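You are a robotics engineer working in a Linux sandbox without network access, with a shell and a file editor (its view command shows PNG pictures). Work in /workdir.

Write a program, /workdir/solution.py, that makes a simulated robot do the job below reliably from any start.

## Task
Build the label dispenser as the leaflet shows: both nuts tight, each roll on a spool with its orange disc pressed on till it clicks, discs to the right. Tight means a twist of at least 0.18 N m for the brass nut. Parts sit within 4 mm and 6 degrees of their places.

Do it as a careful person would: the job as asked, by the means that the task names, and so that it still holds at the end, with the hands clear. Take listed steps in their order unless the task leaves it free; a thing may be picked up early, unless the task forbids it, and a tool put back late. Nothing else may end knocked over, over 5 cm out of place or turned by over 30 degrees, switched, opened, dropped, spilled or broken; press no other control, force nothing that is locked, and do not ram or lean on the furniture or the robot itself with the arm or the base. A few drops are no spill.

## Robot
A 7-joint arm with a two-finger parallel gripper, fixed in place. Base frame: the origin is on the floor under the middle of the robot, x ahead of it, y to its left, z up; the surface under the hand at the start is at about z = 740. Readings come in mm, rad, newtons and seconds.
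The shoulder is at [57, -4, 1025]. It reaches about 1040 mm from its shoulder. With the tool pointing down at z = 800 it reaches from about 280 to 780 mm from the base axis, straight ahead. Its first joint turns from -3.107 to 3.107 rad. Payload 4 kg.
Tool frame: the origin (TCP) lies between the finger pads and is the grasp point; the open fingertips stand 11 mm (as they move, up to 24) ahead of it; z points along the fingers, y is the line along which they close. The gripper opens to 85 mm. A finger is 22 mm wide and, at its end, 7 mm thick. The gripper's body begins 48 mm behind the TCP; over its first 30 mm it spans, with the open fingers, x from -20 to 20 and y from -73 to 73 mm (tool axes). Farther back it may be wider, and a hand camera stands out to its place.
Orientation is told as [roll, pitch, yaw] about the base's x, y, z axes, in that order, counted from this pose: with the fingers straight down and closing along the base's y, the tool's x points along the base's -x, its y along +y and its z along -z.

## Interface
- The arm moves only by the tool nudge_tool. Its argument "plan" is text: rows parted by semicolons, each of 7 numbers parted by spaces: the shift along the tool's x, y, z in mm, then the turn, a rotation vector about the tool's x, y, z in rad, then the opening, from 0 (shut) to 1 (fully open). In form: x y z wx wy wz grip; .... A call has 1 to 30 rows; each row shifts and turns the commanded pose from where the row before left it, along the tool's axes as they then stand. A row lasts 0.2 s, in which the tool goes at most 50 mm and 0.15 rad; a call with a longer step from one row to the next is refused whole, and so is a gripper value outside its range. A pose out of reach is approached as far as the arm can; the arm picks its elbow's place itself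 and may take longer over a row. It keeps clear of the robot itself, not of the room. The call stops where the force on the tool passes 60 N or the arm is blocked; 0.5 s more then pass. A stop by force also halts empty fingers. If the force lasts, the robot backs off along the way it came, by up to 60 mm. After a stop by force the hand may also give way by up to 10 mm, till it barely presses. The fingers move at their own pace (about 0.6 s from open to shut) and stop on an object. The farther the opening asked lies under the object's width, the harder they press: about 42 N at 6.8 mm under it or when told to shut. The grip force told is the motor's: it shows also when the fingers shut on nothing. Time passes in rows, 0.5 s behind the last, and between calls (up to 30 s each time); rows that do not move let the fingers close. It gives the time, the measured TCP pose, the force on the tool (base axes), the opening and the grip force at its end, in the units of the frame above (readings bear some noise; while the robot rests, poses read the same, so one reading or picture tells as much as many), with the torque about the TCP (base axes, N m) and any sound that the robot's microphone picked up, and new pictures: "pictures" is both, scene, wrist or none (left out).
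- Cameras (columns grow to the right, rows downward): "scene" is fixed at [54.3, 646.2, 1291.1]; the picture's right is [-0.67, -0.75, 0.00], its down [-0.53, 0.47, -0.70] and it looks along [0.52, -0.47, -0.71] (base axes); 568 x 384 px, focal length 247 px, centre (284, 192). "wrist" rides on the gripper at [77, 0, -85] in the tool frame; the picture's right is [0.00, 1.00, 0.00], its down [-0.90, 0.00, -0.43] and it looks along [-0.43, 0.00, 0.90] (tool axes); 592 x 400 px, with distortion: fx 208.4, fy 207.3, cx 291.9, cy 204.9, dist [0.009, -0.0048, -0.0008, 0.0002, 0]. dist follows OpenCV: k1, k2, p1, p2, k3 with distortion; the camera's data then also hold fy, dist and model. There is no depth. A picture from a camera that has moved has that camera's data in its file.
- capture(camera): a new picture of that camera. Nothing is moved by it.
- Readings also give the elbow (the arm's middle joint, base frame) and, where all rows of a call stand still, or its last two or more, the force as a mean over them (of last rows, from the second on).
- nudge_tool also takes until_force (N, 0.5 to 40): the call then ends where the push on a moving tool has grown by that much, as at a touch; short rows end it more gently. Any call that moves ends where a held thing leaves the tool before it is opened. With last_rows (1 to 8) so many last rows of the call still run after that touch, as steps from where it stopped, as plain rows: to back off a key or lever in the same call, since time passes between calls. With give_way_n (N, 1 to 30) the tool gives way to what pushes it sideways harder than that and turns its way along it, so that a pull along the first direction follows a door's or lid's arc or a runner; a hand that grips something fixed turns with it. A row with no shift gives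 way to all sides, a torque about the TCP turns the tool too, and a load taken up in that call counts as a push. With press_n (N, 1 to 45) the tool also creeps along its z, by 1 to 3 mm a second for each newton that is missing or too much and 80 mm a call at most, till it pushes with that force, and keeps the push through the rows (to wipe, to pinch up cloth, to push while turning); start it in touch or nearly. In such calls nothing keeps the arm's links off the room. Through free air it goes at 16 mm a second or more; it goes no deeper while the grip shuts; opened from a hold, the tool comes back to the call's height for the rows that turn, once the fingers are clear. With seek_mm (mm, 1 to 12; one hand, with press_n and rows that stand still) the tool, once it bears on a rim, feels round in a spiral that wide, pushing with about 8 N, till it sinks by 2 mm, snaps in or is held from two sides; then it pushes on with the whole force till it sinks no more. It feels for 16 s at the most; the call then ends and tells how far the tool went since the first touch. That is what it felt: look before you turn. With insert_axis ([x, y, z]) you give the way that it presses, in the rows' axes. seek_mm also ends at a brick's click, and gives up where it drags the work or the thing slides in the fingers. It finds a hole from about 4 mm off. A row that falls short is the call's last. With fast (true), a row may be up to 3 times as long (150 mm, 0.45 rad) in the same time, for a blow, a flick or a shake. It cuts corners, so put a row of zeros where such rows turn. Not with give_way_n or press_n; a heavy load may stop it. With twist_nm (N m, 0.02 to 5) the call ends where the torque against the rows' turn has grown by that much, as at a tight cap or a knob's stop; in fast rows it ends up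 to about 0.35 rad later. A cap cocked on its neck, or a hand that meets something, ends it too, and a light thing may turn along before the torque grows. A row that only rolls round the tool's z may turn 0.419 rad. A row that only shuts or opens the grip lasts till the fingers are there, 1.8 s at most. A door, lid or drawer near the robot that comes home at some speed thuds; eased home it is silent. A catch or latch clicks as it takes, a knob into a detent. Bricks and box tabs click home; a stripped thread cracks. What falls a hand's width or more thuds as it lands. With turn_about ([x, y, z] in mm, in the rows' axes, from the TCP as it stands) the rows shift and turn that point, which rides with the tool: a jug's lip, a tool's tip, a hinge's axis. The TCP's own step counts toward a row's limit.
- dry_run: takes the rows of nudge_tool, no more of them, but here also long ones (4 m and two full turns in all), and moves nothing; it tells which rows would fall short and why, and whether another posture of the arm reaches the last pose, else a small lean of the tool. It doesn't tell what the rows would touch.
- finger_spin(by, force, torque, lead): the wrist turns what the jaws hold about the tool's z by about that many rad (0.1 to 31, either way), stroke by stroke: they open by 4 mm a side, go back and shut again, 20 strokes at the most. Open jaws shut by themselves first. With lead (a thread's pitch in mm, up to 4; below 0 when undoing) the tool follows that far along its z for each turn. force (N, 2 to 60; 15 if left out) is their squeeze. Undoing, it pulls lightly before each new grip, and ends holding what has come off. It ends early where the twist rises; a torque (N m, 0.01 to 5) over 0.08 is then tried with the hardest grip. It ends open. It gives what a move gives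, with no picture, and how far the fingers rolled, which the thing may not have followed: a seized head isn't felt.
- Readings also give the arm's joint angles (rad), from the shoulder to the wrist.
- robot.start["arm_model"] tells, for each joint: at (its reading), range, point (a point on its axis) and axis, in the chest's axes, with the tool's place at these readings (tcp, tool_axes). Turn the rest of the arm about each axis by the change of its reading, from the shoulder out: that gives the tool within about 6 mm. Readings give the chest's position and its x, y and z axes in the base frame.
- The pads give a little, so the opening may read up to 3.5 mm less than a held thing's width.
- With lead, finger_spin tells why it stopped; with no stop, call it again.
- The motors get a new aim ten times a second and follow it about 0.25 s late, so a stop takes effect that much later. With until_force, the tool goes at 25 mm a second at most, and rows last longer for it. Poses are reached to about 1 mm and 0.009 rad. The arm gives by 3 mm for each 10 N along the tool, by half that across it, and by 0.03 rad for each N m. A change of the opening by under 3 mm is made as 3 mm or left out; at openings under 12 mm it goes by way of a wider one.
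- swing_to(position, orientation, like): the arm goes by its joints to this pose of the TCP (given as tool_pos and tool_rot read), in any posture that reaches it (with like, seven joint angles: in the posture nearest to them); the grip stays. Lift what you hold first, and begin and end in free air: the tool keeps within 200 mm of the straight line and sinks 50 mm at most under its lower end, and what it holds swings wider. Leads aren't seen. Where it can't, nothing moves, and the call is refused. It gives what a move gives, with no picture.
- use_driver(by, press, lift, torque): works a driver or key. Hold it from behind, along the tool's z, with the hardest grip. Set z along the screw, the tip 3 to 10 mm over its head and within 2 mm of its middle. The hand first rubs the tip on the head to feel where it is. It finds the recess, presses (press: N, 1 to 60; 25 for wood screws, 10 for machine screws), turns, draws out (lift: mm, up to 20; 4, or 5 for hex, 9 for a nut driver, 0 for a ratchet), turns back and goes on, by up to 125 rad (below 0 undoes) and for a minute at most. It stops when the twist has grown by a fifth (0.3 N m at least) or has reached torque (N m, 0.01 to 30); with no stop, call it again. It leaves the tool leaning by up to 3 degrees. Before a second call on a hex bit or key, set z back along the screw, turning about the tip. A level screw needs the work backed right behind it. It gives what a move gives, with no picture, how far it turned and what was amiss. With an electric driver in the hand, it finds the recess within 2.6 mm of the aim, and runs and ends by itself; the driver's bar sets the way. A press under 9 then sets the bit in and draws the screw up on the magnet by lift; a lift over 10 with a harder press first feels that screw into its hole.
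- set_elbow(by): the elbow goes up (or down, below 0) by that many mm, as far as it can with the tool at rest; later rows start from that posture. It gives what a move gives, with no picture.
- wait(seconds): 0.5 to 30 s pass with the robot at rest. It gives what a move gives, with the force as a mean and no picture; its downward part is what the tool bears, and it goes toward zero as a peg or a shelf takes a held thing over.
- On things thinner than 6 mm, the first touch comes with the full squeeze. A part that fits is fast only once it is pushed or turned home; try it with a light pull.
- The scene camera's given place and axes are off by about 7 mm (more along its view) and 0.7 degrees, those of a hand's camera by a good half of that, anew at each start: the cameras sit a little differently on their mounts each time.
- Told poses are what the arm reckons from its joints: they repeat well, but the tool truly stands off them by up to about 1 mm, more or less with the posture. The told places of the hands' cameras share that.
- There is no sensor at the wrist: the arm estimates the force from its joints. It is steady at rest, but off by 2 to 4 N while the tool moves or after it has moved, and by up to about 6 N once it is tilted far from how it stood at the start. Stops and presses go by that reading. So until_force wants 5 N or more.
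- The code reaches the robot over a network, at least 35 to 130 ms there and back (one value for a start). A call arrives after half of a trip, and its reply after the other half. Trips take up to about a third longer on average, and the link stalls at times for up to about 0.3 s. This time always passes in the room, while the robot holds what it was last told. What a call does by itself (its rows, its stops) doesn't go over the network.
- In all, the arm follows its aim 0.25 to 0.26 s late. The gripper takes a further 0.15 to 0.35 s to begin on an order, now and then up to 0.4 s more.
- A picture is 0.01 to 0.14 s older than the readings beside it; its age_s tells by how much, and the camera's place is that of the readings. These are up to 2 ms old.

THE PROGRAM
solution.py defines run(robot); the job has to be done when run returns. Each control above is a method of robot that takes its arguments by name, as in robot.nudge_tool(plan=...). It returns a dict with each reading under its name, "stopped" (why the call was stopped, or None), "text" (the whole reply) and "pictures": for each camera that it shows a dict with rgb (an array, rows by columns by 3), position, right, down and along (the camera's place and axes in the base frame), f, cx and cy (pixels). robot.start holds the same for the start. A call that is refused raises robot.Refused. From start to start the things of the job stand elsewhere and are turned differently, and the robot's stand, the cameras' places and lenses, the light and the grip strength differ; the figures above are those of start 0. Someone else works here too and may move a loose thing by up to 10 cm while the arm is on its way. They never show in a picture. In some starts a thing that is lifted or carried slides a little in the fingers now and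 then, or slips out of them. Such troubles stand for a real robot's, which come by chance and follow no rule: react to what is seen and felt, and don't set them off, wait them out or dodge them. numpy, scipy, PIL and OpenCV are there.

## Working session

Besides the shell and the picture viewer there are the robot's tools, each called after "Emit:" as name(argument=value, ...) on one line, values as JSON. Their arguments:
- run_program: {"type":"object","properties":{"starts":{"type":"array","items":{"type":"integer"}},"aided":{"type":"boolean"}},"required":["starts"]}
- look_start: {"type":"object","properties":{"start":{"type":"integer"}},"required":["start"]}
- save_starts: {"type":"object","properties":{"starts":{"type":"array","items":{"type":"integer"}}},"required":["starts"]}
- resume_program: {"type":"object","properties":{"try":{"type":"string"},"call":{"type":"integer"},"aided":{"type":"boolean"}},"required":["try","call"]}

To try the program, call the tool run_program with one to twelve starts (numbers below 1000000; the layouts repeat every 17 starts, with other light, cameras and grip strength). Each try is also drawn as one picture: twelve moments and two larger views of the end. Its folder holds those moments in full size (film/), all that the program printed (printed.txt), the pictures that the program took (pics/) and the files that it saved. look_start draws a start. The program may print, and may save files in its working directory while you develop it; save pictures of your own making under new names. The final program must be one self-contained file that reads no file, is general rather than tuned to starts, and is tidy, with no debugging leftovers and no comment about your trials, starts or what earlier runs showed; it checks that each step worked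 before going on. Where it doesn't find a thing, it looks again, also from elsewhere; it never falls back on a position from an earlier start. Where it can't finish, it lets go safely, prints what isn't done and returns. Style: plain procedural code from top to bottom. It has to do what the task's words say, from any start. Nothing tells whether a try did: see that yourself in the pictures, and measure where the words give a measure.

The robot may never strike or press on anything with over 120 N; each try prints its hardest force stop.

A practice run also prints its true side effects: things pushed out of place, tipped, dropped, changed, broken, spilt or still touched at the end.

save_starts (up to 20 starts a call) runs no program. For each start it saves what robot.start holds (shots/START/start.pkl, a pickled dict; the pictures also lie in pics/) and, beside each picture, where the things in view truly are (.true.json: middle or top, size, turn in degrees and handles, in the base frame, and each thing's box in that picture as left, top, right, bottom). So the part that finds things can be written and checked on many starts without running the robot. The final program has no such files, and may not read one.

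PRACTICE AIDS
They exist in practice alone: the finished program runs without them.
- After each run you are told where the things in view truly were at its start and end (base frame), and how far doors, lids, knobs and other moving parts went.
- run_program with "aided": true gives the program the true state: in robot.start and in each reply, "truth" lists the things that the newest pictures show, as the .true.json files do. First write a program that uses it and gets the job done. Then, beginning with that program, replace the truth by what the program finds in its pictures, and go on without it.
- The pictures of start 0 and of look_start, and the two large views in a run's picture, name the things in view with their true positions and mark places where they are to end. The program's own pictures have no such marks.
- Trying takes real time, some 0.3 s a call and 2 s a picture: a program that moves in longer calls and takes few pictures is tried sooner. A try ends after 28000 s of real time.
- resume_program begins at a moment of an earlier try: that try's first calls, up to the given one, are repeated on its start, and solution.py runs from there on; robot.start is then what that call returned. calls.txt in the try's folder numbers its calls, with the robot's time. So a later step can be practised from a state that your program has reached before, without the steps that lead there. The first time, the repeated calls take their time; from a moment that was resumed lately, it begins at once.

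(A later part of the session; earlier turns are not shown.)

```bash
cd /workdir && cat src/c_vision.py src/d_search.py
```

```text
# ---------------------------------------------------------------- pictures

GAMMA = 2.2


def fingertip(width):
    """How far the fingertips stand ahead of the TCP at an opening."""
    return 24 - 13 * (max(width - 5, 0) / 80) ** 2.3


def hand_boxes(width):
    """The hand as boxes (low corner, high corner) in the tool frame: fingers first."""
    half, tip = width / 2, fingertip(width)
    boxes = []
    for side in (-1, 1):
        for x, y0, y1, z0, z1 in ((11, half, half + 7.5, tip - 9, tip), (11, half, half + 14, tip - 38, tip - 9),
                                  (19, half + 2, half + 27, tip - 55, tip - 34),
                                  (19, half, 52 + half / 2, -95, tip - 55)):
            boxes.append(((-x, min(side * y0, side * y1), z0), (x, max(side * y0, side * y1), z1)))
    return boxes + [((-20, -40, -80), (20, 40, -48)), ((-56, -40, -135), (40, 40, -80)),
                    ((40, -22, -135), (100, 22, -82)), ((-45, -48, -200), (84, 48, -135)),
                    ((-48, -48, -350), (48, 48, -200))]


def corners(low, high):
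    return np.array([(x, y, z) for x in (low[0], high[0]) for y in (low[1], high[1]) for z in (low[2], high[2])])


def told_pose(picture):
    T = pose(picture["position"])
    u, _, vt = np.linalg.svd(np.stack([picture["right"], picture["down"], picture["along"]], 1))
    T[:3, :3] = u @ vt
    return T


def make_view(picture, width=None):
    """A picture made ready for fitting; width is the opening, for the hand's camera."""
    view = dict(picture, told=told_pose(picture), on_hand=width is not None)
    view["light"] = cv2.GaussianBlur((picture["rgb"].astype(np.float32) + 10) ** GAMMA, (0, 0), 0.6)
    view["log"] = np.log(view["light"]) / GAMMA
    free = np.zeros(picture["rgb"].shape[:2], np.float32)
    free[3:-3, 3:-3] = 1
    if view["on_hand"]:
        view["tool"] = view["told"] @ inv(S["eye"])
        for box in hand_boxes(width)[:9]:
            hull = cv2.convexHull(np.int32(project(view, apply(view["tool"], corners(*box)))))
            cv2.fillConvexPoly(free, hull, 0)
        free = cv2.erode(free, np.ones((5, 5), np.uint8))
    view["free"] = free
    return view


def camera(view):
    return view["told"] @ S["mount"] if view["on_hand"] else view["told"]


def project(view, points, lens=None):
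    p = apply(inv(camera(view) if lens is None else lens), points)
    depth = np.maximum(p[..., 2], 0.4 * np.hypot(p[..., 0], p[..., 1]) + 1e-6)
    x, y = p[..., 0] / depth, p[..., 1] / depth
    k1, k2, p1, p2, _ = view.get("dist", np.zeros(5))
    r2 = x * x + y * y
    grow = 1 + k1 * r2 + k2 * r2 * r2
    column = view["f"] * (x * grow + 2 * p1 * x * y + p2 * (r2 + 2 * x * x)) + view["cx"] - 0.5
    row = view.get("fy", view["f"]) * (y * grow + p1 * (r2 + 2 * y * y) + 2 * p2 * x * y) + view["cy"] - 0.5
    return np.stack([column, row], -1)


def sample(image, pixels):
    flat = pixels.astype(np.float32).reshape(len(pixels), -1, 2)
    values = cv2.remap(image, flat[..., 0], flat[..., 1], cv2.INTER_LINEAR, borderMode=cv2.BORDER_REPLICATE)
    return values.reshape(pixels.shape[:-1] + image.shape[2:])


# ---------------------------------------------------------------- fitting a shape to pictures

def placed(model, T):
    return [(name, T @ local) for name, local in model]


def scan(view, model, T, reach, others):
    """The model's visible edge points, and the picture's edge strength across each, in half pixels."""
    edges = outline(placed(model, T), camera(view)[:3, 3], others)
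    if len(edges):
        edges = edges[sample(view["free"], project(view, edges[:, :3])) > 0.9]
    if len(edges) < 4:
        return None
    at = project(view, edges[:, :3])
    along = project(view, edges[:, :3] + 0.2 * edges[:, 3:]) - at
    along /= np.linalg.norm(along, axis=1, keepdims=True) + 1e-9
    normal = along[:, ::-1] * (1, -1)
    steps = np.arange(-2 * reach - 2, 2 * reach + 3) / 2
    across = at[:, None] + steps[:, None] * normal[:, None]
    strip = sample(view["light"], across[:, :, None] + np.array([-1.5, 0, 1.5])[:, None] * along[:, None, None])
    askew, strip = ((strip[:, 2:-2, 2] - strip[:, 2:-2, 0]) ** 2).mean(2) / 9, strip.mean(2)
    slope = np.sqrt(((strip[:, 2:] - strip[:, :-2]) ** 2).mean(2))
    before, slope, after = slope[:, :-2], slope[:, 1:-1], slope[:, 2:]
    contrast = slope / (GAMMA * strip[:, 2:-2].mean(2)) * sample(view["free"], across[:, 2:-2])
    peak = (slope >= before) & (slope > after) & (contrast > 0.4 * cv2.dilate(contrast, np.ones((1, 11), np.uint8)))
    strength = peak * np.clip(contrast - 0.016, 0, None) / (contrast + 0.02) / (1 + (5 * askew / (slope ** 2 + 1e-6)) ** 2)
    offset = steps[2:-2] + 0.25 * (after - before) / np.maximum(2 * slope - before - after, 1e-6)
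    return dict(view=view, points=apply(inv(T), edges[:, :3]), at=at, normal=normal, strength=strength, offset=offset)


def nudged(T, frame, by):
    return frame @ pose(by[:3], by[3:]) @ inv(frame) @ T


def misfit(scans, T, mount=None):
    """How far, in pixels, the scanned points lie from where they were scanned when the model is at T."""
    return np.concatenate([((project(s["view"], apply(T, s["points"]), None if mount is None else s["view"]["told"] @ mount)
                             - s["at"]) * s["normal"]).sum(1) for s in scans])


def nearest_edges(scans, near):
    strength, offset = (np.vstack([s[key] for s in scans]) for key in ("strength", "offset"))
    best = (strength * np.exp(-0.5 * (offset / near) ** 2)).argmax(1)
    rows = np.arange(len(best))
    return offset[rows, best], strength[rows, best]


def solve(residual, count, weight, scale):
    """Robust least squares; the unknowns are in units of their expected spread."""
    r = residual(np.zeros(count))
    J = np.stack([(residual(0.01 * e) - r) / 0.01 for e in np.eye(count)], 1)
    x = np.zeros(count)
    for soft in (4, 2, 1, 1, 1, 1):
        w = weight / (1 + ((r + J @ x) / (scale * soft)) ** 2) ** 2
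        x = -np.linalg.solve(J.T @ (J * w[:, None]) + np.eye(count), J.T @ (w * r))
    return x


def fit(views, model, T, spread, frame=None, others=(), reach=10):
    """Moves the model from T onto the pictures' edges. spread says how far it may shift along and turn
    about the axes of frame. Gives the pose and the share of its outline that was seen there."""
    frame = pose(T[:3, 3]) if frame is None else frame
    spread = np.array(spread, float)
    ways = np.diag(spread)[spread > 0]
    dice = np.random.default_rng(0)
    for stage, span in enumerate((reach, 3, 2, 2)):
        scans = [s for s in (scan(view, model, T, span, others) for view in views) if s]
        if not scans:
            return T, 0.0
        if stage == 3 or not len(ways):
            offset, strength = nearest_edges(scans, 0.8)
            return T, float(((abs(offset) < 0.9) & (strength > 0.15)).sum() / (len(offset) + 4))
        if stage == 0:
            J = np.stack([misfit(scans, nudged(T, frame, 0.01 * way)) / 0.01 for way in ways])
            strength = np.vstack([s["strength"] for s in scans]).astype(np.float32)
            keep = dice.permutation(len(strength))[:400]
            tries = dice.uniform(-1, 1, (3000, len(ways)))
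            for blur in (1.5, 1.2, 0.9, 0.7, 0.6):
                bell = np.exp(-0.5 * (np.arange(-8, 9) / 2 / blur) ** 2).astype(np.float32)
                worth = np.max([b * np.roll(np.pad(strength[keep], ((0, 0), (9, 9))), k - 8, 1)
                                for k, b in enumerate(bell)], 0)
                index = np.clip(np.round(2 * tries @ J[:, keep]).astype(int) + 2 * span + 9, 0, worth.shape[1] - 1)
                score = worth[np.arange(len(keep)), index].mean(1) - 0.015 * (tries ** 2).mean(1)
                best = tries[np.argsort(-score)[:40]]
                jitter = 0.5 * blur * np.linalg.cholesky(inv(J @ J.T / J.shape[1] + 9 * np.eye(len(ways))))
                tries = np.vstack([best, np.repeat(best, 30, 0) + dice.normal(size=(1200, len(ways))) @ jitter.T])
            T = nudged(T, frame, best[0] @ ways)
        else:
            offset, strength = nearest_edges(scans, span / 2.5)
            step = solve(lambda x: misfit(scans, nudged(T, frame, x @ ways)) - offset, len(ways), strength, 0.7)
            T = nudged(T, frame, step @ ways)


# ---------------------------------------------------------------- searching a picture for a part

def single(name):
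    return [(name, np.eye(4))]


BASE = [("base", np.eye(4)), ("slots", np.eye(4))] + [("stud", pose((x, STUD_Y, 0))) for x in (-STUD_X, STUD_X)]
ROD = [("rod", pose(turn=np.pi / 2 * Y))]
RACK = [("rest", pose((x, 0, 0))) for x in (-75, 75)]
UNIT = [("spool", np.eye(4)), ("roll", pose(ROLL_SEAT * Z)), ("disc", pose(DISC_SEAT * Z))]

# Colours as ranges of (red less green, red and green less blue, brightness less the picture's median), in logs.
GREY = ((-0.15, 0.12), (-0.17, 0.2), (-0.3, 1.6))
BLACK = ((-0.17, 0.12), (-0.2, 0.17), (-3.0, -0.2))
WOOD = ((0.1, 0.38), (0.17, 0.62), (-1.0, 0.6))
ORANGE = ((0.38, 0.9), (0.42, 1.5), (-0.8, 0.7))
LABELS = {"red": ((0.52, 1.2), (0.25, 0.72), (-0.8, 0.6)), "yellow": ((0.0, 0.35), (0.65, 1.7), (-0.7, 0.7)),
          "blue": ((-0.8, -0.12), (-1.1, -0.33), (-0.6, 0.7))}

# Per kind: its model, its colours, and the angle after which it looks the same again (0: round).
# A unit is a spool with its roll and disc.
KINDS = {
    "base": (BASE, [((-0.3, -0.02), (-0.45, -0.08), (-1.2, 0.4))], 2 * np.pi),
    "plate": (single("plate"), [GREY], 2 * np.pi),
    "bar": (single("bar"), [GREY], np.pi),
    "nut": (single("nut"), [((0.0, 0.35), (0.45, 1.6), (-1.1, 1.1))], 0),
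    "rubber rod": (ROD, [BLACK], np.pi),
    "steel rod": (ROD, [GREY], np.pi),
    "rack": (RACK, [WOOD], np.pi),
    "holder": (single("holder"), [WOOD], np.pi),
    "spool": (single("spool"), [BLACK], 0),
    "disc": (single("disc"), [ORANGE], 0),
    **{name + " roll": (single("roll"), [colour], 0) for name, colour in LABELS.items()},
    **{name + " unit": (UNIT, [colour, ORANGE], 0) for name, colour in LABELS.items()},
}
FAINT = "steel rod"     # it mirrors what is around it, so its fits are rough and its scores low


def sort_of(kind):
    return kind.split()[-1]


def likeness(view, kind):
    """Per pixel, how well the picture has a colour of the kind, from 0 to 1."""
    if kind not in view:
        red, green, blue = np.moveaxis(cv2.GaussianBlur(view["log"], (0, 0), 0.8), 2, 0)
        bright = (red + green + blue) / 3
        values = (red - green, (red + green) / 2 - blue, bright - np.median(bright[view["free"] > 0]))
        view[kind] = view["free"] * np.max([np.prod([np.clip(1 + np.minimum(value - low, high - value) / 0.12, 0, 1)
                                                     for value, (low, high) in zip(values, colour)], 0)
                                            for colour in KINDS[kind][1]], 0)
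    return view[kind]


def colour_share(views, kind, T, others=()):
    """How much of the part's top has its colour."""
    model = KINDS[kind][0]
    tops, good, seen = top_points(placed(model, T)), 0, 1
    for view in views:
        pixels = project(view, tops)
        shown = ~hidden(tops, camera(view)[:3, 3], [*placed(model, T), *others])
        good += sample(likeness(view, kind), pixels) @ shown
        seen += sample(view["free"], pixels) @ shown
    return float(good / seen)


def search(view, kind, lying, middle, half, count):
    """(score, pose) for the likeliest poses of a kind of part within half of middle. lying is its pose at the origin;
    it is tried at every place and yaw."""
    model, _, period = KINDS[kind]
    cell = 2.0 if view["on_hand"] else 4.0
    edges = outline(placed(model, lying), (0, 0, 1300.0))
    edges = edges[np.random.default_rng(0).permutation(len(edges))[:110]]
    tops = top_points(placed(model, lying))[:20]
    radius = np.hypot(edges[:, 0], edges[:, 1]).max()
    yaws = np.arange(0, period + 0.01 if abs(lying[2, 2]) > 0.999 else 2 * np.pi, cell * max(0.025, 1.8 / radius))
    margin = int(radius / cell) + 2
    size = 2 * int(half / cell) + 1
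    axis = (np.arange(size + 2 * margin) - margin - size // 2) * cell
    x, y = np.meshgrid(middle[0] + axis, middle[1] + axis)
    layers = {}
    for height in {round(z / 5) * 5 for z in np.r_[edges[:, 2], tops[:, 2]]}:
        pixels = project(view, np.stack([x, y, height + 0 * x], -1))
        image = sample(view["log"], pixels)
        dx, dy = (cv2.Sobel(image, -1, *order, scale=1 / 8) for order in ((1, 0), (0, 1)))
        a, b = (dx * dx - dy * dy).mean(2), (2 * dx * dy).mean(2)
        power = np.hypot(a, b) + 1e-9
        gain = sample(view["free"], pixels) / (power + 0.03 * np.sqrt(power) + 0.0003)
        layers[height] = (cv2.GaussianBlur(a * gain, (0, 0), 0.8), cv2.GaussianBlur(b * gain, (0, 0), 0.8),
                          sample(likeness(view, kind), pixels))

    def window(point, which):
        column, row = np.round(point[:2] / cell).astype(int) + margin
        return layers[round(point[2] / 5) * 5][which][row:row + size, column:column + size]

    best, best_yaw = np.zeros((size, size), np.float32), np.zeros((size, size))
    for yaw in yaws:
        spin = pose(turn=yaw * Z)
        score = np.zeros((size, size), np.float32)
        for point, twice in zip(apply(spin, edges[:, :3]), 2 * (np.arctan2(edges[:, 4], edges[:, 3]) + yaw)):
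            cv2.scaleAdd(window(point, 0), -np.cos(twice), score, score)
            cv2.scaleAdd(window(point, 1), -np.sin(twice), score, score)
        score *= 0.15 + sum(window(point, 2) for point in apply(spin, tops)) / len(tops)
        best_yaw[score > best] = yaw
        best = np.maximum(best, score)
    found = []
    while len(found) < count and best.max() > 0:
        row, column = np.unravel_index(best.argmax(), best.shape)
        T = pose((x[0, column + margin], y[row + margin, 0], 0), best_yaw[row, column] * Z)
        found.append((best.max() / len(edges), T @ lying))
        covered = (apply(T, edges[:, :3])[:, :2] - middle[:2]) / cell + size // 2
        cv2.fillConvexPoly(best, cv2.convexHull(np.int32(covered)), 0)
        cv2.circle(best, (int(column), int(row)), int(12 / cell), 0, -1)
    return found
```

```bash
cd /workdir && cat src/e_motion.py src/f_find.py
```

```text
# ---------------------------------------------------------------- moving the arm

OPEN = 85.0
OVERHEAD = TABLE + 95           # above all the job's parts
CLEARANCE = 24.0                # kept under a part that is carried
WRIST = 310.0                   # from the wrist's middle joint to the TCP
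NEAREST, FARTHEST = 262.0, 710.0  # the wrist's useful distances from the shoulder


class Trouble(Exception):
    """A step did not work; it may be tried again."""


class Unfinished(Exception):
    """The job cannot be finished."""


def note(reply):
    S["reply"], S["width"] = reply, reply["gripper_width"]
    S["tool"] = pose(reply["tool_pos"], Rotation.from_euler("xyz", reply["tool_rot"]).as_rotvec()) @ pose(turn=np.pi * Y)
    S["aim"] = S["tool"]
    S["clicked"] |= "snap" in reply["text"] or "click" in reply["text"]
    return reply


def hand(place, azimuth, lean=(0, 0, 0)):
    """The tool pointing down with its camera toward azimuth, then turned by lean."""
    return pose(place, lean) @ pose(turn=azimuth * Z) @ pose(turn=np.pi * X)


def lean_and_azimuth(T):
    lean = between(-Z, T[:3, 2])
    return lean, heading(apply(pose(turn=-lean), T[:3, 0]))


def arm_to(T):
    """From the shoulder to the wrist, with the tool at T."""
    return T[:3, 3] - WRIST * T[:3, 2] - S["shoulder"]


def outward(place):
    return heading(place - S["shoulder"])


def turned_about(T, pivot, turn):
    return pose(pivot, turn) @ pose(-np.array(pivot)) @ T


def within_reach(T, pivot):
    """T, leant about pivot as little as it takes for the arm to get there."""
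    for _ in range(120):
        arm = arm_to(T)
        if norm(arm) <= FARTHEST:
            break
        T = turned_about(T, pivot, 0.01 * np.cross(level(heading(arm)), Z))
    return T


def glide(start, goal, stride=45.0, roll=None):
    """Poses for a straight move that begins and ends softly."""
    (lean0, azimuth0), (lean1, azimuth1) = lean_and_azimuth(start), lean_and_azimuth(goal)
    roll = wrap(azimuth1 - azimuth0) if roll is None else roll
    length = max(norm(goal[:3, 3] - start[:3, 3]) / stride, np.hypot(norm(lean1 - lean0), roll) / 0.13)
    steps = np.ones(int(np.ceil(length)) + 1 if length > 0.3 else 1)
    steps[[0, -1]] = 0.5
    return [hand(start[:3, 3] + k * (goal[:3, 3] - start[:3, 3]), azimuth0 + k * roll, lean0 + k * (lean1 - lean0))
            for k in np.cumsum(steps) / steps.sum()]


def nudge(poses, opening=None, **options):
    """Takes the tool through the poses, with one opening or one for each. Tells whether nothing stopped it."""
    openings = np.clip(np.broadcast_to(S["opening"] if opening is None else opening, len(poses)), 0, OPEN)
    S["opening"] = float(openings[-1])
    queue = list(zip(poses, openings))
    while queue:
        rows, at = [], S["aim"]
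        while queue and len(rows) < 30:
            step = inv(at) @ queue[0][0]
            step = np.r_[step[:3, 3], turn_of(step)]
            count = np.ceil(max(norm(step[:3]) / 49, norm(step[3:]) / 0.148, 1))
            rows.append(" ".join(f"{v:.4f}" for v in (*step / count, queue[0][1] / OPEN)))
            at = at @ pose(step[:3] / count, step[3:] / count)
            if count == 1:
                queue.pop(0)
        reply = note(S["robot"].nudge_tool(plan="; ".join(rows), **options))
        parted = "left the tool" in reply["text"]
        if S["held"] and S["opening"] == 0 and (parted or S["width"] < S["gripped width"] - 5):
            part, S["held"] = S["held"], None
            part["T"] = S["tool"] @ S["in hand"]
            log('DROP', part['kind'], xyz(part['T']))
            raise Trouble(f"the {part['kind']} slipped out of the fingers")
        if reply["stopped"] or "stopped in row" in reply["text"]:
            return parted
        miss = inv(at) @ S["tool"]
        if S["opening"] == 0 and not S["held"]:     # what the fingers grip may pull the arm off its aim
            S["aim"] = at
        elif norm(miss[:3, 3]) < 1.2:               # the arm scatters about its aim: follow only the mean
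            S["aim"] = at @ pose(0.3 * miss[:3, 3], 0.5 * turn_of(miss))
    return True


def apart(a, b):
    """How far two poses are apart, with a turn counted at 100 mm."""
    return max(norm(a[:3, 3] - b[:3, 3]), 100 * norm(turn_of(inv(a) @ b)))


def off(T):
    return apart(T, S["aim"])


def move(T, opening=None, within=15.0):
    """A straight move through free air, corrected until the tool is that near to T."""
    for _ in range(4):
        if not nudge(glide(S["aim"], T), opening) or norm(S["reply"]["force"]) > 15:
            raise Trouble("the arm was stopped on its way")
        if off(T) < within:
            return
    if off(T) > within + 2:
        raise Trouble("the arm does not reach its aim")


def set_fingers(opening):
    nudge([S["aim"]], opening)


def cells(points):
    """Where points lie in the maps, which have 5 mm cells."""
    return tuple(np.clip(np.int32(points[:, 1::-1] / 5 + 260), 0, 519).T)


def overhead(T):
    """T, raised till the empty hand passes over everything."""
    lowest = min(apply(T, corners(*box))[:, 2].min() for box in hand_boxes(S["opening"]))
    return shifted(T, max(OVERHEAD - lowest, 0) * Z)


def carrying_height(T, close):
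    """The height at which the hand at T and its load pass over what lies near them, or else close by them."""
    points = apply(T, S["load"])
    return T[2, 3] + (S["close relief" if close else "relief"][cells(points)] + CLEARANCE - points[:, 2]).max()


def in_range(T):
    """T, shifted toward or from the robot as far as the arm needs."""
    arm = arm_to(T)
    flat = norm(arm[:2])
    allowed = np.clip(flat, *np.sqrt(np.maximum(np.array([NEAREST, FARTHEST + 8]) ** 2 - arm[2] ** 2, 0)))
    return shifted(T, (allowed - flat) * level(heading(arm)))


def low_way(start, goal, roll, bow):
    """Poses for carrying from over start to over goal, bowed to the side, each just clear of what lies near."""
    span = goal[:3, 3] - start[:3, 3]
    poses = [start, *glide(start, goal, 30 / (1 + 2 * abs(bow) / (norm(span) + 30)), roll)]
    sideways = bow * np.sin(np.linspace(0, np.pi, len(poses)))
    poses = [in_range(shifted(T, by * level(heading(span) + np.pi / 2))) for T, by in zip(poses, sideways)]
    needs = np.array([carrying_height(T, min(norm((T - end)[:2, 3]) for end in (start, goal)) < 25) for T in poses])
    needs[[0, -1]] = np.maximum(needs[[0, -1]], (start[2, 3], goal[2, 3]))
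    index = np.arange(len(poses))
    heights = (needs - 25 * np.maximum(abs(index[:, None] - index) - 1, 0)).max(1)
    return [shifted(T, (z - T[2, 3]) * Z) for T, z in zip(poses, heights)]


def hazard(poses):
    """A way is the worse for a load the longer and higher it is, and the more it leaves the known table."""
    places = np.array([T[:3, 3] for T in poses])
    lengths = np.linalg.norm(np.gradient(places[:, :2], axis=0), axis=1)
    return (places[:, 2] - TABLE + 5 * S["table"][cells(places)]) @ lengths


def lift_elbow():
    arm, upper = arm_to(S["tool"]), np.array(S["reply"]["elbow"]) - S["shoulder"]
    if abs(upper @ level(heading(arm) + np.pi / 2)) > 70:
        note(S["robot"].set_elbow(by=200))


def travel(goal, opening=None):
    """Up, across and down to goal, rolling the way that the last joint allows."""
    start = S["aim"]
    roll = wrap(lean_and_azimuth(goal)[1] - lean_and_azimuth(start)[1])
    now = lean_and_azimuth(start)[1] - heading(arm_to(start))
    joint = S["reply"]["joint angles"][6]
    then = joint + wrap(now - joint) + roll - wrap(heading(arm_to(goal)) - heading(arm_to(start)))
    if abs(then) > np.pi:
        roll -= 2 * np.pi * np.sign(then)
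    if S["held"]:
        across = min((low_way(start, goal, roll, bow) for bow in (0, -50, 50, -100, 100, -150, 150, -200, 200)), key=hazard)
    else:
        across = [overhead(T) for T in (start, *glide(overhead(start), overhead(goal), 40.0, roll))]
    above = [shifted(T, (over[2, 3] - T[2, 3]) * Z) for T, over in ((start, across[0]), (goal, across[-1]))]
    if not nudge([in_range(T) for T in glide(start, above[0], 25.0) + across[1:]], opening):
        raise Trouble("the arm was stopped on its way")
    lift_elbow()
    if off(above[1]) > 15:
        move(in_range(above[1]))
    if off(goal) > 5:
        move(goal)


def lower(T, beyond=0.0, step=2.5, force=6):
    """Sinks slowly to T and a little beyond, stopping at a touch. Gives the height left above T."""
    nudge(glide(S["aim"], shifted(T, -beyond * Z), step), until_force=force)
    return S["tool"][2, 3] - T[2, 3]


def reaches(T, step):
    """Lowers the open fingers to T. The force is only an estimate, so a touch counts once it is felt twice."""
    return any(lower(T, step=step) < 3 for _ in range(2))


def rise(by, opening=None):
    move(shifted(S["aim"], by * Z), opening, within=25)


def look():
    return make_view(S["robot"].capture(camera="wrist")["pictures"]["wrist"], S["width"])


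def viewpoint(place, height, azimuth):
    """A pose for looking down on a place of the table."""
    place = np.array([place[0], place[1], TABLE])
    return in_range(within_reach(hand(place + height * Z, azimuth), place))


def unwind():
    """Swings the arm, high up and near the robot, into its plain posture: elbow up, no joint near its end."""
    azimuth = outward(S["tool"][:3, 3])
    place = S["shoulder"] + 400 * level(azimuth) + 30 * Z
    raised = shifted(S["aim"], (place[2] - S["aim"][2, 3]) * Z)
    nudge(glide(S["aim"], raised) + glide(raised, pose(place - raised[:3, 3]) @ raised))
    note(S["robot"].swing_to(position=place.tolist(), orientation=[0, 0, wrap(azimuth + np.pi)],
                             like=[azimuth, 0.3, 0, 1.4, 0, 1.4, 0]))


def look_from(T):
    joints = S["reply"]["joint angles"]
    if joints[5] < 0 or max(np.abs(joints)) > 3.0:
        unwind()
    travel(T, OPEN)
    return look()


# ---------------------------------------------------------------- the base and the camera's mount

def base_in(view, middle, half):
    """The base's pose in a picture, its back away from the robot, or None."""
    for _, T in search(view, "base", pose(TABLE * Z), middle, half, 3):
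        if T[:3, 1] @ (T[:3, 3] - S["shoulder"]) < 0:
            T = T @ pose(turn=np.pi * Z)
        T, quality = fit([view], BASE, T, (8, 8, 6, 0.015, 0.015, 0.04))
        if quality > 0.4 and colour_share([view], "base", T) > 0.4:
            return T
    return None


def calibrate(views, T):
    """Finds how the camera sits on the hand from views of the base. Gives the base's pose."""
    spread = np.array([5, 5, 5, 0.02, 0.02, 0.02, 10, 10, 0.05])

    def changed(x):
        by = x * spread
        return nudged(T, pose(T[:3, 3]), (by[6], by[7], 0, 0, 0, by[8])), S["mount"] @ pose(by[:3], by[3:6])

    whole = [view for view in views if sees(view, T[:3, 3], 130)]
    each = [fit([view], BASE, T, (12, 12, 8, 0.02, 0.02, 0.03), reach=18) for view in whole]
    scans = [scan(view, BASE, own, 2, ()) for view, (own, quality) in zip(whole, each) if quality > 0.35]
    if len(scans) < 2:
        raise Trouble("the base is not seen well enough")
    for near in (4.0, 3.0, 2.5, 1.5, 1.0, 1.0):
        offset, strength = nearest_edges(scans, near)
        T, S["mount"] = changed(solve(lambda x: misfit(scans, *changed(x)) - offset, 9, strength, near / 2))
        scans = [s for s in (scan(view, BASE, T, 5, ()) for view in views) if s]
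    return T


# ---------------------------------------------------------------- finding the loose parts

def sees(view, place, within=260):
    """Whether a place lies in the open, and that near to the spot the camera looks at."""
    return norm((place - aim_of(view))[:2]) < within and sample(view["free"], project(view, [place]))[0] > 0.9


def aim_of(view):
    eye, along = view["told"][:3, 3], view["told"][:3, 2] - 0.15 * view["told"][:3, 1]
    return eye + along * (TABLE - eye[2]) / min(along[2], -0.3)


def pieces_of(part):
    return placed(KINDS[part["kind"]][0], part["T"])


def around(place, but=None, within=260):
    """The pieces of the known parts near a place."""
    return [piece for part in S["parts"] if part is not but and part is not S["held"] and not part["lost"]
            for piece in pieces_of(part) if norm(piece[1][:3, 3] - place) < within]


def judge(views, kind, T, others, play=4.0, reach=5):
    """Fits a part that rests on something. Gives its pose and a score for its outline and colour."""
    model, _, period = KINDS[kind]
    if kind == FAINT:
        play /= 4
    if kind == "spool":
        T, quality = fit(views, model, T, (play, play, 5, 0.33, 0.33, 0), pose(apply(T, 12 * Z)), others, 14)
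        T, quality = fit(views, model, T, (2, 2, 2, 0.06, 0.06, 0), pose(apply(T, 12 * Z)), others, 4)
    else:
        spin = 0.01 * play if period or T[2, 2] < 0.9 else 0
        T, quality = fit(views, model, T, (play, play, 0, 0, 0, spin), others=others, reach=reach)
    return T, quality * colour_share(views, kind, T, others)


def overlap(kind, T, others, depth):
    """The share of a part's surface that would lie more than depth inside one of the other pieces."""
    skin = features(placed(KINDS[kind][0], T), "skin")
    deep = skin[:, :3] - depth * skin[:, 3:]
    return max([inside(name, apply(inv(at), deep)).mean() for name, at in others], default=0)


def clashes(kind, T, others):
    return overlap(kind, T, others, 2.5) > 0.04


def candidates(views, kind, count, but=None, middle=None, half=230, older=()):
    """(score, pose) for the free places where the views show something like the part as it is laid out, best first.
    The older views help to judge them."""
    lying = pose((TABLE + {"rod": 17, "spool": 4}.get(sort_of(kind), 0)) * Z)
    found, tried = [], []
    for view in views:
        for _, T in search(view, kind, lying, aim_of(view) if middle is None else middle, half, count + 2):
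            near = [v for v in (*views, *older) if v is view or sees(v, T[:3, 3])]
            others = around(T[:3, 3], but)
            if any(abs(inv(old) @ T - np.eye(4)).max() < 2 and old[:3, 0] @ T[:3, 0] > 0.99 for old in tried):
                continue
            tried.append(T)
            if colour_share(near, kind, T, others) > 0.4 and not clashes(kind, T, others):
                found.append(judge(near, kind, T, others)[::-1])
    return sorted(found, key=lambda entry: -entry[0])


def add_part(kind, T, on=None):
    S["parts"].append(dict(kind=kind, T=T, on=on, lost=False, strayed=False, fixed=kind in ("base", "holder", "rack")))
    return S["parts"][-1]


def forget(*gone):
    S["parts"] = [part for part in S["parts"] if not any(part is other for other in gone)]


def parts(kind):
    return [part for part in S["parts"] if part["kind"] == kind]


def find_steel_rod(views):
    """The faint rod is first sought on the rack, beside the rubber rod."""
    for rubber in parts("rubber rod"):
        tries = []
        for side in (-1, 1):
            T = rubber["T"] @ pose(44 * side * Y)
            rack = rubber["T"] @ pose((0, 22 * side, -17))
            near = [view for view in views if sees(view, T[:3, 3])]
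            tries.append((colour_share(near, "rack", rack, pieces_of(rubber) + placed(ROD, T)), T, rack, near))
        share, T, rack, near = max(tries, key=lambda entry: entry[0])
        if share > 0.5:
            add_part("rack", rack)
            T, score = judge(near, "steel rod", T, around(T[:3, 3]), 3.0)
            if score > 0.2:
                add_part("steel rod", T)


SURE = 0.4
WANTED = {"red roll": 1, "yellow roll": 1, "blue roll": 1, "disc": 3, "nut": 2, "spool": 3, "holder": 1,
          "plate": 4, "bar": 1, "rubber rod": 1, "steel rod": 1}


def missing():
    return [kind for kind, count in WANTED.items() if len(parts(kind)) < count]


def take_stock(views, older=()):
    """Adds the missing parts that the views show to the known parts."""
    for kind in missing():
        if kind == "steel rod" and not parts("rack"):
            find_steel_rod([*views, *older])
        if kind in missing():
            for score, T in candidates(views, kind, WANTED[kind], older=older):
                if kind in missing() and score > SURE and not clashes(kind, T, around(T[:3, 3])):
                    add_part(kind, T)
                    log('found', kind, xyz(T), round(score, 2))


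# ---------------------------------------------------------------- finding a part that has fallen or been moved

# The turns from upright in which a part may come to rest, on the table or leaning on other parts.
RESTS = {"plate": np.outer((0, 0.5, -0.5, 1.05, -1.05, 1.57, -1.57), Y),
         "bar": (0 * Y, 0.12 * Y, 0.25 * Y, 0.8 * X, 1.57 * X), "rod": np.outer((0, 0.12, 0.25), Y),
         "nut": np.outer((0, 0.7, 1.57, 2.4, 3.14), Y), "roll": np.outer((0, 0.7, 1.57), Y),
         "disc": np.outer((0, 0.35, 0.7, 1.3, 2.6, 3.14), Y), "spool": np.outer((0.3, 0.9, 1.57, 2.0), Y),
         "unit": np.outer((0.3, 0.75, 1.2, 1.57, 1.95, 2.4, 2.85), Y)}


def points_of(kind, T):
    return features(placed(KINDS[kind][0], T), "edges")[:, :3]


def middle_of(kind, T):
    points = points_of(kind, np.eye(4))
    return apply(T, (points.min(0) + points.max(0)) / 2)


def borne(kind, T, others):
    """Whether a part at T lies on the table or on one of the other pieces."""
    lowest = points_of(kind, T)[:, 2].min() - TABLE
    return -4 < lowest < 12 or lowest > 0 and any(overlap(kind, shifted(T, -by * Z), others, 0) for by in (5, 10, 15))


def guesses(view, kind, middle, half, lifts):
    """(score, pose) for the ways in which the view suggests that a part lies, that far above the table."""
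    found = []
    for turn in RESTS[sort_of(kind)]:
        lying = pose(turn=turn)
        lying[:3, 3] = *-middle_of(kind, lying)[:2], TABLE - points_of(kind, lying)[:, 2].min()
        for lift in lifts:
            for score, T in search(view, kind, shifted(lying, lift * Z), middle, half, 3):
                others = around(T[:3, 3])
                if borne(kind, T, others) and not clashes(kind, shifted(T, 6 * Z), others):
                    found.append((score, T))
    return found


def settle(views, kind, T):
    """Fits a part that may lie anyhow. Gives a score for its outline and colour, and its pose."""
    x, y, z = np.ptp(points_of(kind, np.eye(4)), axis=0)
    turns = np.minimum(0.3, 22 / np.hypot((y, x, x), (z, z, y))) * (sort_of(kind) != "rod", 1, KINDS[kind][2] > 0)
    others = around(T[:3, 3])
    for share, reach in ((1, 12), (0.4, 5)):
        frame = pose(middle_of(kind, T), turn_of(T))
        T, quality = fit(views, KINDS[kind][0], T, share * np.r_[7, 7, 7, turns], frame, others, reach)
    if clashes(kind, T, others) or not borne(kind, T, others):
        return 0.0, T
    return quality * colour_share(views, kind, T, others), T


def best_of(found, count):
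    return sorted(found, key=lambda entry: -entry[0])[:count]


def alike_poses(a, b, kind, within):
    """Whether two poses of a part put its outline in the same place."""
    points, period = points_of(kind, np.eye(4)), KINDS[kind][2]
    if period == 0:
        points = points * Z
    return any(np.linalg.norm(apply(a, points) - apply(b @ pose(turn=turn * Z), points), axis=1).max() < within
               for turn in (0, period))


def tilt_of(T):
    return float(np.arccos(np.clip(T[2, 2], -1, 1)))
```

```bash
cd /workdir && cat src/g_grips.py src/y_start.py src/z_run.py
```

```text
# ---------------------------------------------------------------- room for the hand

def distance_from(shapes):
    """A map of how far each cell lies from the nearest of some sets of points, each filled out to its hull."""
    outside = np.ones((520, 520), np.uint8)
    for points in shapes:
        cv2.fillConvexPoly(outside, cv2.convexHull(np.int32(points[:, :2] / 5 + 260)), 0)
    return 5 * cv2.distanceTransform(outside, cv2.DIST_L2, 5)


def map_ground():
    """Notes the table that the job's parts are laid out on, and the ground between them and the robot.
    Whatever else stands on the table stands beyond that ground."""
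    shapes = [points_of(part["kind"], part["T"]) for part in S["parts"]]
    S["table"] = distance_from([np.vstack(shapes)])
    S["ground"] = distance_from([np.vstack([points, S["shoulder"]]) for points in shapes])


def surface(pieces):
    return np.vstack([features(pieces, which)[:, :3] for which in ("edges", "skin")])


def map_relief():
    """Notes how high things stand near each cell, and the points of the hand and of what it holds."""
    top = np.float32(TABLE + np.clip(2.5 * (S["ground"] - 45), 0, 80))
    points = surface(around(S["tool"][:3, 3], within=2000))
    np.maximum.at(top, cells(points), points[:, 2])
    S["relief"] = cv2.dilate(top, cv2.getStructuringElement(cv2.MORPH_ELLIPSE, (9, 9)))
    S["close relief"] = cv2.dilate(top, np.ones((3, 3), np.uint8))
    grids = [np.meshgrid(*(np.linspace(a, b, int(abs(b - a) / 25) + 2) for a, b in zip(*box))) for box in hand_boxes(S["width"])]
    S["load"] = np.vstack([np.stack(grid, -1).reshape(-1, 3) for grid in grids] + [points_of(S["held"]["kind"], S["in hand"])])


def arm_strain(T):
    """How near the arm comes to its limits with the tool at T and the elbow up."""
    arm = arm_to(T)
    reach = norm(arm)
    if not NEAREST <= reach <= FARTHEST + 1:
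        return np.inf
    side = level(heading(arm) + np.pi / 2)
    forearm = apply(pose(turn=np.arccos((reach ** 2 + 314 ** 2 - 421 ** 2) / (2 * 314 * reach)) * side), arm / reach)
    bend = np.arccos(np.clip(forearm @ T[:3, 2], -1, 1))
    swivel = np.arctan2(T[:3, 2] @ side, T[:3, 2] @ np.cross(side, forearm))
    lean, azimuth = lean_and_azimuth(T)
    roll = abs(wrap(azimuth - heading(arm)))
    return (1.5 * norm(lean) + 0.3 * roll + 20 * max(roll - 2.2, 0) + 40 * max(bend - 1.8, 0) + 5 * max(0.35 - bend, 0)
            + 6 * max(abs(swivel) - 1.9, 0) + 0.02 * max(reach - 680, 0))


def obstacle_points(place, but):
    points = surface(around(place, but, 2000))
    points = points[(np.linalg.norm(points - place, axis=1) < 230) & (points[:, 2] > TABLE + 3)]
    return points[np.unique(np.int32(points // 4), axis=0, return_index=True)[1]]


def lowest_tip(T, width):
    return min(apply(T, corners(*box))[:, 2].min() for box in hand_boxes(width)[:8:4])


def gap_to(T, opening, points):
    """The least gap between the points and the hand at T."""
    local, gaps = np.float32(apply(inv(T), points)), [20.0]
    for index, (low, high) in enumerate(np.float32(hand_boxes(opening))):
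        outside = np.maximum(low - local, local - high)
        outside = outside[outside.max(1) < 20]
        if len(outside):
            gap = np.linalg.norm(np.maximum(outside, 0), axis=1) + np.minimum(outside.max(1), 0)
            gaps.append(gap.min() - (3 if index >= 8 else 0))
    return min(gaps)


def way_up(T):
    """The steepest way up along the faces of the fingers, for each mm of height."""
    up = Z - T[2, 1] * T[:3, 1]
    return up / max(up[2], 0.5)


def room(T, opening, points):
    """The least gap that the hand has to the points and the table as it is lowered to T."""
    heights = np.array([apply(T, corners(*box))[:, 2].min() - TABLE for box in hand_boxes(opening)])
    points = points[points[:, 2] > TABLE + heights.min() - 12]
    return min(gap_to(T, opening, np.vstack([points - rise * way_up(T) for rise in (0, 15, 35)])),
               heights[8:].min() - 3, heights.min() if heights.min() < -1 else 20)


def exposure(T):
    """How far the hand reaches out over unknown ground, low down."""
    tips = np.vstack([apply(T, corners(*box)) for box in hand_boxes(40)[3:]])
    return max(0, (S["ground"][cells(tips)] - 0.4 * (tips[:, 2] - TABLE)).max())


CRAMPED = 25            # the cost from which on the hand would touch something


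def easiest(tools, opening, points, pivot, extra=0):
    """(cost, index) of the easiest of the tool poses. The hand may lean about the pivot to get there."""
    leant = [within_reach(T, pivot) for T in tools]
    costs = np.add(extra, [arm_strain(L) + 40 * norm(turn_of(inv(T) @ L)) + 0.08 * exposure(L)
                           + 8 * sum(apart(L, failed) < 25 for failed in S["failed"]) for T, L in zip(tools, leant)])
    best = (np.inf, 0)
    for index in np.argsort(costs):
        if costs[index] < best[0]:
            gap = room(leant[index], opening, points)
            best = min(best, (costs[index] + (12 * np.exp(-gap / 3) if gap > 0 else CRAMPED - 3 * gap), index))
    return best


# ---------------------------------------------------------------- choosing a grip

ROUND = np.arange(0, 2 * np.pi, np.pi / 24)

# Per kind: the width between the fingers, the room they get beside it, the spot that they grip (toward the camera,
# up) and the lowest they may reach in the part's frame, the camera's azimuths, and the hand's tilts in degrees.
GRIPS = {
    "plate": (14.0, 9, (0, 44), 29, (np.pi / 2, -np.pi / 2), (0, 10, 18, 26, 34, 42, 50)),
    "bar": (20.0, 10, (10, 8), 1.8, (0, np.pi), (20,)),
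    "nut": (29.4, 10, (0, 9.5), 3, ROUND, (0, 7, 14, 20)),
    "rod": (10.0, 10, (4, 0), -7.5, (0, np.pi), (14, 22)),
    "spool": (24.4, 12, (0, 28), 15, ROUND, (0, 12, 24, 36, 46)),
    "roll": (51.6, 11, (0, 27), 13, ROUND, (0, 12, 22, 32, 42, 50)),
    "disc": (57.0, 10, (0, 15), 5.5, ROUND, (0, 8, 16, 24)),
    "unit": (51.6, 15, (0, 28.5), 13.5, ROUND, (58, 62, 66)),
    "press": (16.0, 0, (11, 17), 17, ROUND, (6, 14, 22, 30)),
}

# Per kind, the ways to pinch a part that has fallen: the width, the middle, and the lines to close along.
ACROSS = [level(angle) for angle in ROUND[:24:2]]
PINCHES = {
    "plate": [(14.0, (0, 0, 35), [X]), (64.5, (0, 9.8, 42), [(0, 0.985, -0.174)])],
    "bar": [(20.0, (0, 0, 6), [Y]), (11.7, (0, 0, 6), [Z])],
    "nut": [(29.4, (0, 0, 9.5), ACROSS), (14.8, (0, 0, 7.4), [Z])],
    "spool": [(24.4, (0, 0, 29), ACROSS)],
    "roll": [(51.6, (0, 0, 20), ACROSS), (40.1, (0, 0, 20), [Z])],
    "disc": [(57.0, (0, 0, 14.3), ACROSS)],
}


def grips(sort):
    """Tool poses in the part's frame, in sets that the part's symmetry makes alike."""
    width, _, (out, up), low, azimuths, tilts = GRIPS[sort]
    for tilt in np.radians(tilts):
        depth = (up - low - 11 * np.sin(tilt)) / np.cos(tilt)
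        alike = [hand(out * level(a) + up * Z, a) @ pose(turn=tilt * Y) @ pose((depth - fingertip(width)) * Z) for a in azimuths]
        if sort == "rod":
            alike = [pose(turn=roll * X) @ G for G in alike for roll in (0, -0.12, 0.12, -0.24, 0.24)]
        yield from [[G] for G in alike] if sort == "plate" else [alike]
        if sort == "unit":
            yield [pose(66 * Z, np.pi * X) @ G for G in alike]


def choose_grip(part, aim):
    """The best way to take the part from where it is to aim."""
    width, spare = GRIPS[sort_of(part["kind"])][:2]
    here, there = obstacle_points(part["T"][:3, 3], part), obstacle_points(aim[:3, 3], part)
    best = dict(cost=np.inf)
    for alike in grips(sort_of(part["kind"])):
        cost, index = easiest([part["T"] @ G for G in alike], width + spare, here, part["T"][:3, 3])
        if cost < best["cost"]:
            cost += easiest([aim @ G for G in alike], width + 4, there, aim[:3, 3])[0]
            if cost < best["cost"]:
                best = dict(cost=cost, width=width, opening=width + spare, pose=alike[index], alike=alike)
    return best


def standing(kind, in_hand):
    """The pose at the origin in which a held part is set down, with the hand tilted so as to bring it as near upright
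    as the table allows. A plate that would still topple is laid flat."""
    points, boxes, found = points_of(kind, np.eye(4)), np.array([corners(*box) for box in hand_boxes(50)]), []
    middle = middle_of(kind, np.eye(4))
    for turn in np.radians([*np.outer(range(-55, 76, 5), Y), 40 * X, -40 * X]):
        T = hand((0, 0, 0), 0) @ pose(turn=turn) @ in_hand
        if abs(T[1, 2]) < 0.3:
            T = pose(turn=between(T[:3, 2], T[:3, 2] * (1, 0, 1))) @ T
        T[:3, 3] -= *apply(T, middle)[:2], apply(T, points)[:, 2].min()
        lows = apply(T @ inv(in_hand), boxes)[..., 2].min(1)
        found.append((lows.min() < -5 or lows[8:].min() < 6, 0.01 * norm(turn), T))
    T = min(found, key=lambda entry: (entry[0], entry[1] + max(tilt_of(entry[2]), 0.1)))[2]
    if kind == "plate" and tilt_of(T) > 0.2:
        T = min(found, key=lambda entry: (entry[0], apply(entry[2], middle)[2]))[2]
    return T


def choose_pinch(part):
    """The best way to take a fallen part so as to stand it up."""
    own = surface(pieces_of(part))
    points = np.vstack([obstacle_points(part["T"][:3, 3], part), own])
    best = dict(cost=np.inf)
    for width, middle, lines in PINCHES[sort_of(part["kind"])]:
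        middle, tools, extra = apply(part["T"], middle), [], []
        for closing in np.vstack([lines, np.negative(lines)]) @ part["T"][:3, :3].T:
            square = hand(middle, heading(closing) + np.pi / 2, between(level(heading(closing)), closing))
            for tilt in np.radians(range(-45, 56, 10)) if abs(closing[2]) < 0.5 else ():
                T = square @ pose(turn=tilt * Y)
                left = tilt_of(standing(part["kind"], inv(T @ pose((6 - fingertip(width)) * Z)) @ part["T"]))
                for side, bite in itertools.product((0, -5, 5, -9, 9), (11, 7, 4, 1.5)):
                    tool = T @ pose((side, 0, bite - fingertip(width)))
                    if lowest_tip(tool, width) > TABLE - 1 and gap_to(tool, width + 3, own[::3]) > 0:
                        tools.append(tool)
                        extra.append(3 * left + 8 * (left > 0.2) + 12 * (left > 1.5) + 0.05 * side ** 2 + 8 / bite)
        for opening in (width + 14, width + 8) if tools else ():
            cost, index = easiest(tools, opening, points, middle, extra)
            if cost < best["cost"]:
                best = dict(cost=cost, width=width, opening=opening, pose=inv(part["T"]) @ tools[index])
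    return best


def free_spot():
    """A pose for the held part on a free spot of the table. A plate may also stand on the base, across the slots."""
    kind, B = S["held"]["kind"], S["base"]["T"]
    rest, taken = standing(kind, S["in hand"]), surface(around(S["tool"][:3, 3], within=2000))

    def on_base(places):
        return (abs(apply(inv(B), places)) < (150, 80, 19)).all(-1)

    free = np.uint8(np.maximum(S["table"], S["ground"]) < 20)
    free[cells(taken[~on_base(taken)] if kind == "plate" else taken)] = 0
    free = 5 * cv2.distanceTransform(cv2.erode(free, np.ones((3, 3), np.uint8)), cv2.DIST_L2, 5)
    spots = np.array([(x, y, TABLE) for x in range(-990, 1000, 20) for y in range(-990, 1000, 20)])
    points, found = points_of(kind, rest), []
    for spot in spots[free[cells(spots)] > 10]:
        turns = [pose(spot + 18 * on_base(spot) * Z, yaw * Z) for yaw in ROUND[::2]]
        costs = [0.006 * norm(spot - S["tool"][:3, 3]) + 40 * np.exp(-free[cells(apply(T, points))].min() / 12)
                 + CRAMPED * (on_base(spot) and abs((T @ rest)[:3, 1] @ B[:3, 1]) > 0.9) for T in turns]
        found.append((-min(costs), spot, costs, [T @ rest for T in turns]))
    rated = []
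    for _, spot, costs, homes in best_of(found, 60):
        cost, index = easiest([shifted(T, 8 * Z) @ inv(S["in hand"]) for T in homes], S["width"] + 12,
                              obstacle_points(spot, None), spot, costs)
        rated.append((-cost, homes[index]))
    log('free spot', round(-best_of(rated, 1)[0][0], 1), xyz(best_of(rated, 1)[0][1]), 'tilt', round(np.degrees(tilt_of(rest))))
    return best_of(rated, 1)[0][1]


# ---------------------------------------------------------------- the job

def begin(robot):
    S.update(robot=robot, mount=np.eye(4), opening=OPEN, held=None, busy=None, clicked=False, tight=False, failed=[])
    note(robot.start)
    joints = robot.start["arm_model"]["point"]
    S["shoulder"] = np.array(robot.start["chest position"]) + (*joints[0][:2], joints[1][2])
    S["eye"] = inv(S["tool"]) @ told_pose(robot.start["pictures"]["wrist"])


def find_base():
    """The base's rough pose, from the fixed camera or else from the hand's."""
    B = base_in(make_view(S["robot"].start["pictures"]["scene"]), (400, 100), 800)
    for azimuth in (0, 0.6, 1.2, -0.6, -1.2):
        if B is None:
            view = look_from(viewpoint(S["shoulder"] + 400 * level(azimuth), 280, azimuth))
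            B = base_in(view, aim_of(view), 320)
    if B is None:
        raise Unfinished("the base is nowhere to be seen")
    return B


def survey():
    """Finds the base, sets up the hand's camera on it, and takes stock of the parts around it."""
    S["parts"] = []
    B = find_base()
    views = look_over(B, STATIONS)
    B = base_in(views[0], B[:3, 3], 120)
    if B is None:
        raise Trouble("the base is not where it seemed to be")
    S["base"] = add_part("base", calibrate(views, pose((*B[:2, 3], TABLE), heading(B[:3, 0]) * Z)))
    log('mount', S['mount'][:3, 3], np.degrees(turn_of(S['mount'])), 'base', xyz(S['base']['T']))
    take_stock(views)
    for station in MORE_STATIONS:
        if missing():
            log('missing', missing())
            views += look_over(S["base"]["T"], [station])
            take_stock(views[-1:], views[:-1])
    if missing():
        raise Trouble("not in sight: " + ", ".join(missing()))
    S["holder"] = parts("holder")[0]
    map_ground()


def fit_plates():
    for x in SLOTS[::-1]:
        fit_part("plate", S["base"], pose((x, 0, SLOT_FLOOR)), 10, 2.5)


def fit_bar():
    fit_part("bar", S["base"], pose((0, STUD_Y, BAR_SEAT)), 23, 7)
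    for plate in parts("plate"):
        plate["fixed"] = True


def fit_nuts():
    """The first nut stops short of the bar, which would tip up at its other end; then both are tightened in turn."""
    first = fit_part("nut", S["base"], pose((-STUD_X, STUD_Y, NUT_START)), 4, 2.2)
    run_down(first)
    parts("bar")[0]["fixed"] = True
    second = fit_part("nut", S["base"], pose((STUD_X, STUD_Y, NUT_START)), 4, 2.2)
    if not S["tight"]:
        for nut in (second, first, second):
            tighten(nut)
        for nut in (second, first):
            check_down(nut)
        S["tight"] = True


def fit_rods():
    for kind, y in (("rubber rod", RUBBER_NOTCH), ("steel rod", STEEL_NOTCH)):
        fit_part(kind, S["base"], pose((0, y, 34.7)), 14, 2.5)


def fit_roll(colour, x):
    if not parts(colour + " unit"):
        load_spool(colour)
    fit_part(colour + " unit", S["base"], pose((x - 32.5, PIN_NOTCH, 54), np.pi / 2 * Y), 16, 8)
    parts("rubber rod")[0]["fixed"] = True


def check_all():
    for part in inspect():
        find(part)
    for part in S["parts"]:
        if part["on"] is None and not part["fixed"]:
            raise Trouble(f"the {part['kind']} has left its place")


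# A step that is done already does nothing, so after a mishap they are all gone through again.
STEPS = [("the side plates", fit_plates), ("the locking bar", fit_bar), ("the nuts", fit_nuts), ("the rods", fit_rods),
         ("the red roll", fit_roll, "red", -69), ("the yellow roll", fit_roll, "yellow", 0),
         ("the blue roll", fit_roll, "blue", 69), ("the last check", check_all)]
MISHAPS = 14            # so many are borne before the job is given up


def run(robot):
    begin(robot)
    done = 0
    for _ in range(MISHAPS):
        try:
            if "ground" in S:
                inspect()
            else:
                survey()
            for done, (name, step, *details) in enumerate(STEPS):
                step(*details)
                log('DONE', name)
            print("The dispenser is built.")
            return
        except Trouble as trouble:
            print(f"Trying again: {trouble}.")
            log('TROUBLE', trouble)
        except (Unfinished, robot.Refused) as reason:
            print(f"Giving up: {reason}.")
            log('STOPPED', reason)
            break
        finally:
            free_hand()
    print("Not done: " + ", ".join(step[0] for step in STEPS[done:]) + ".")
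```

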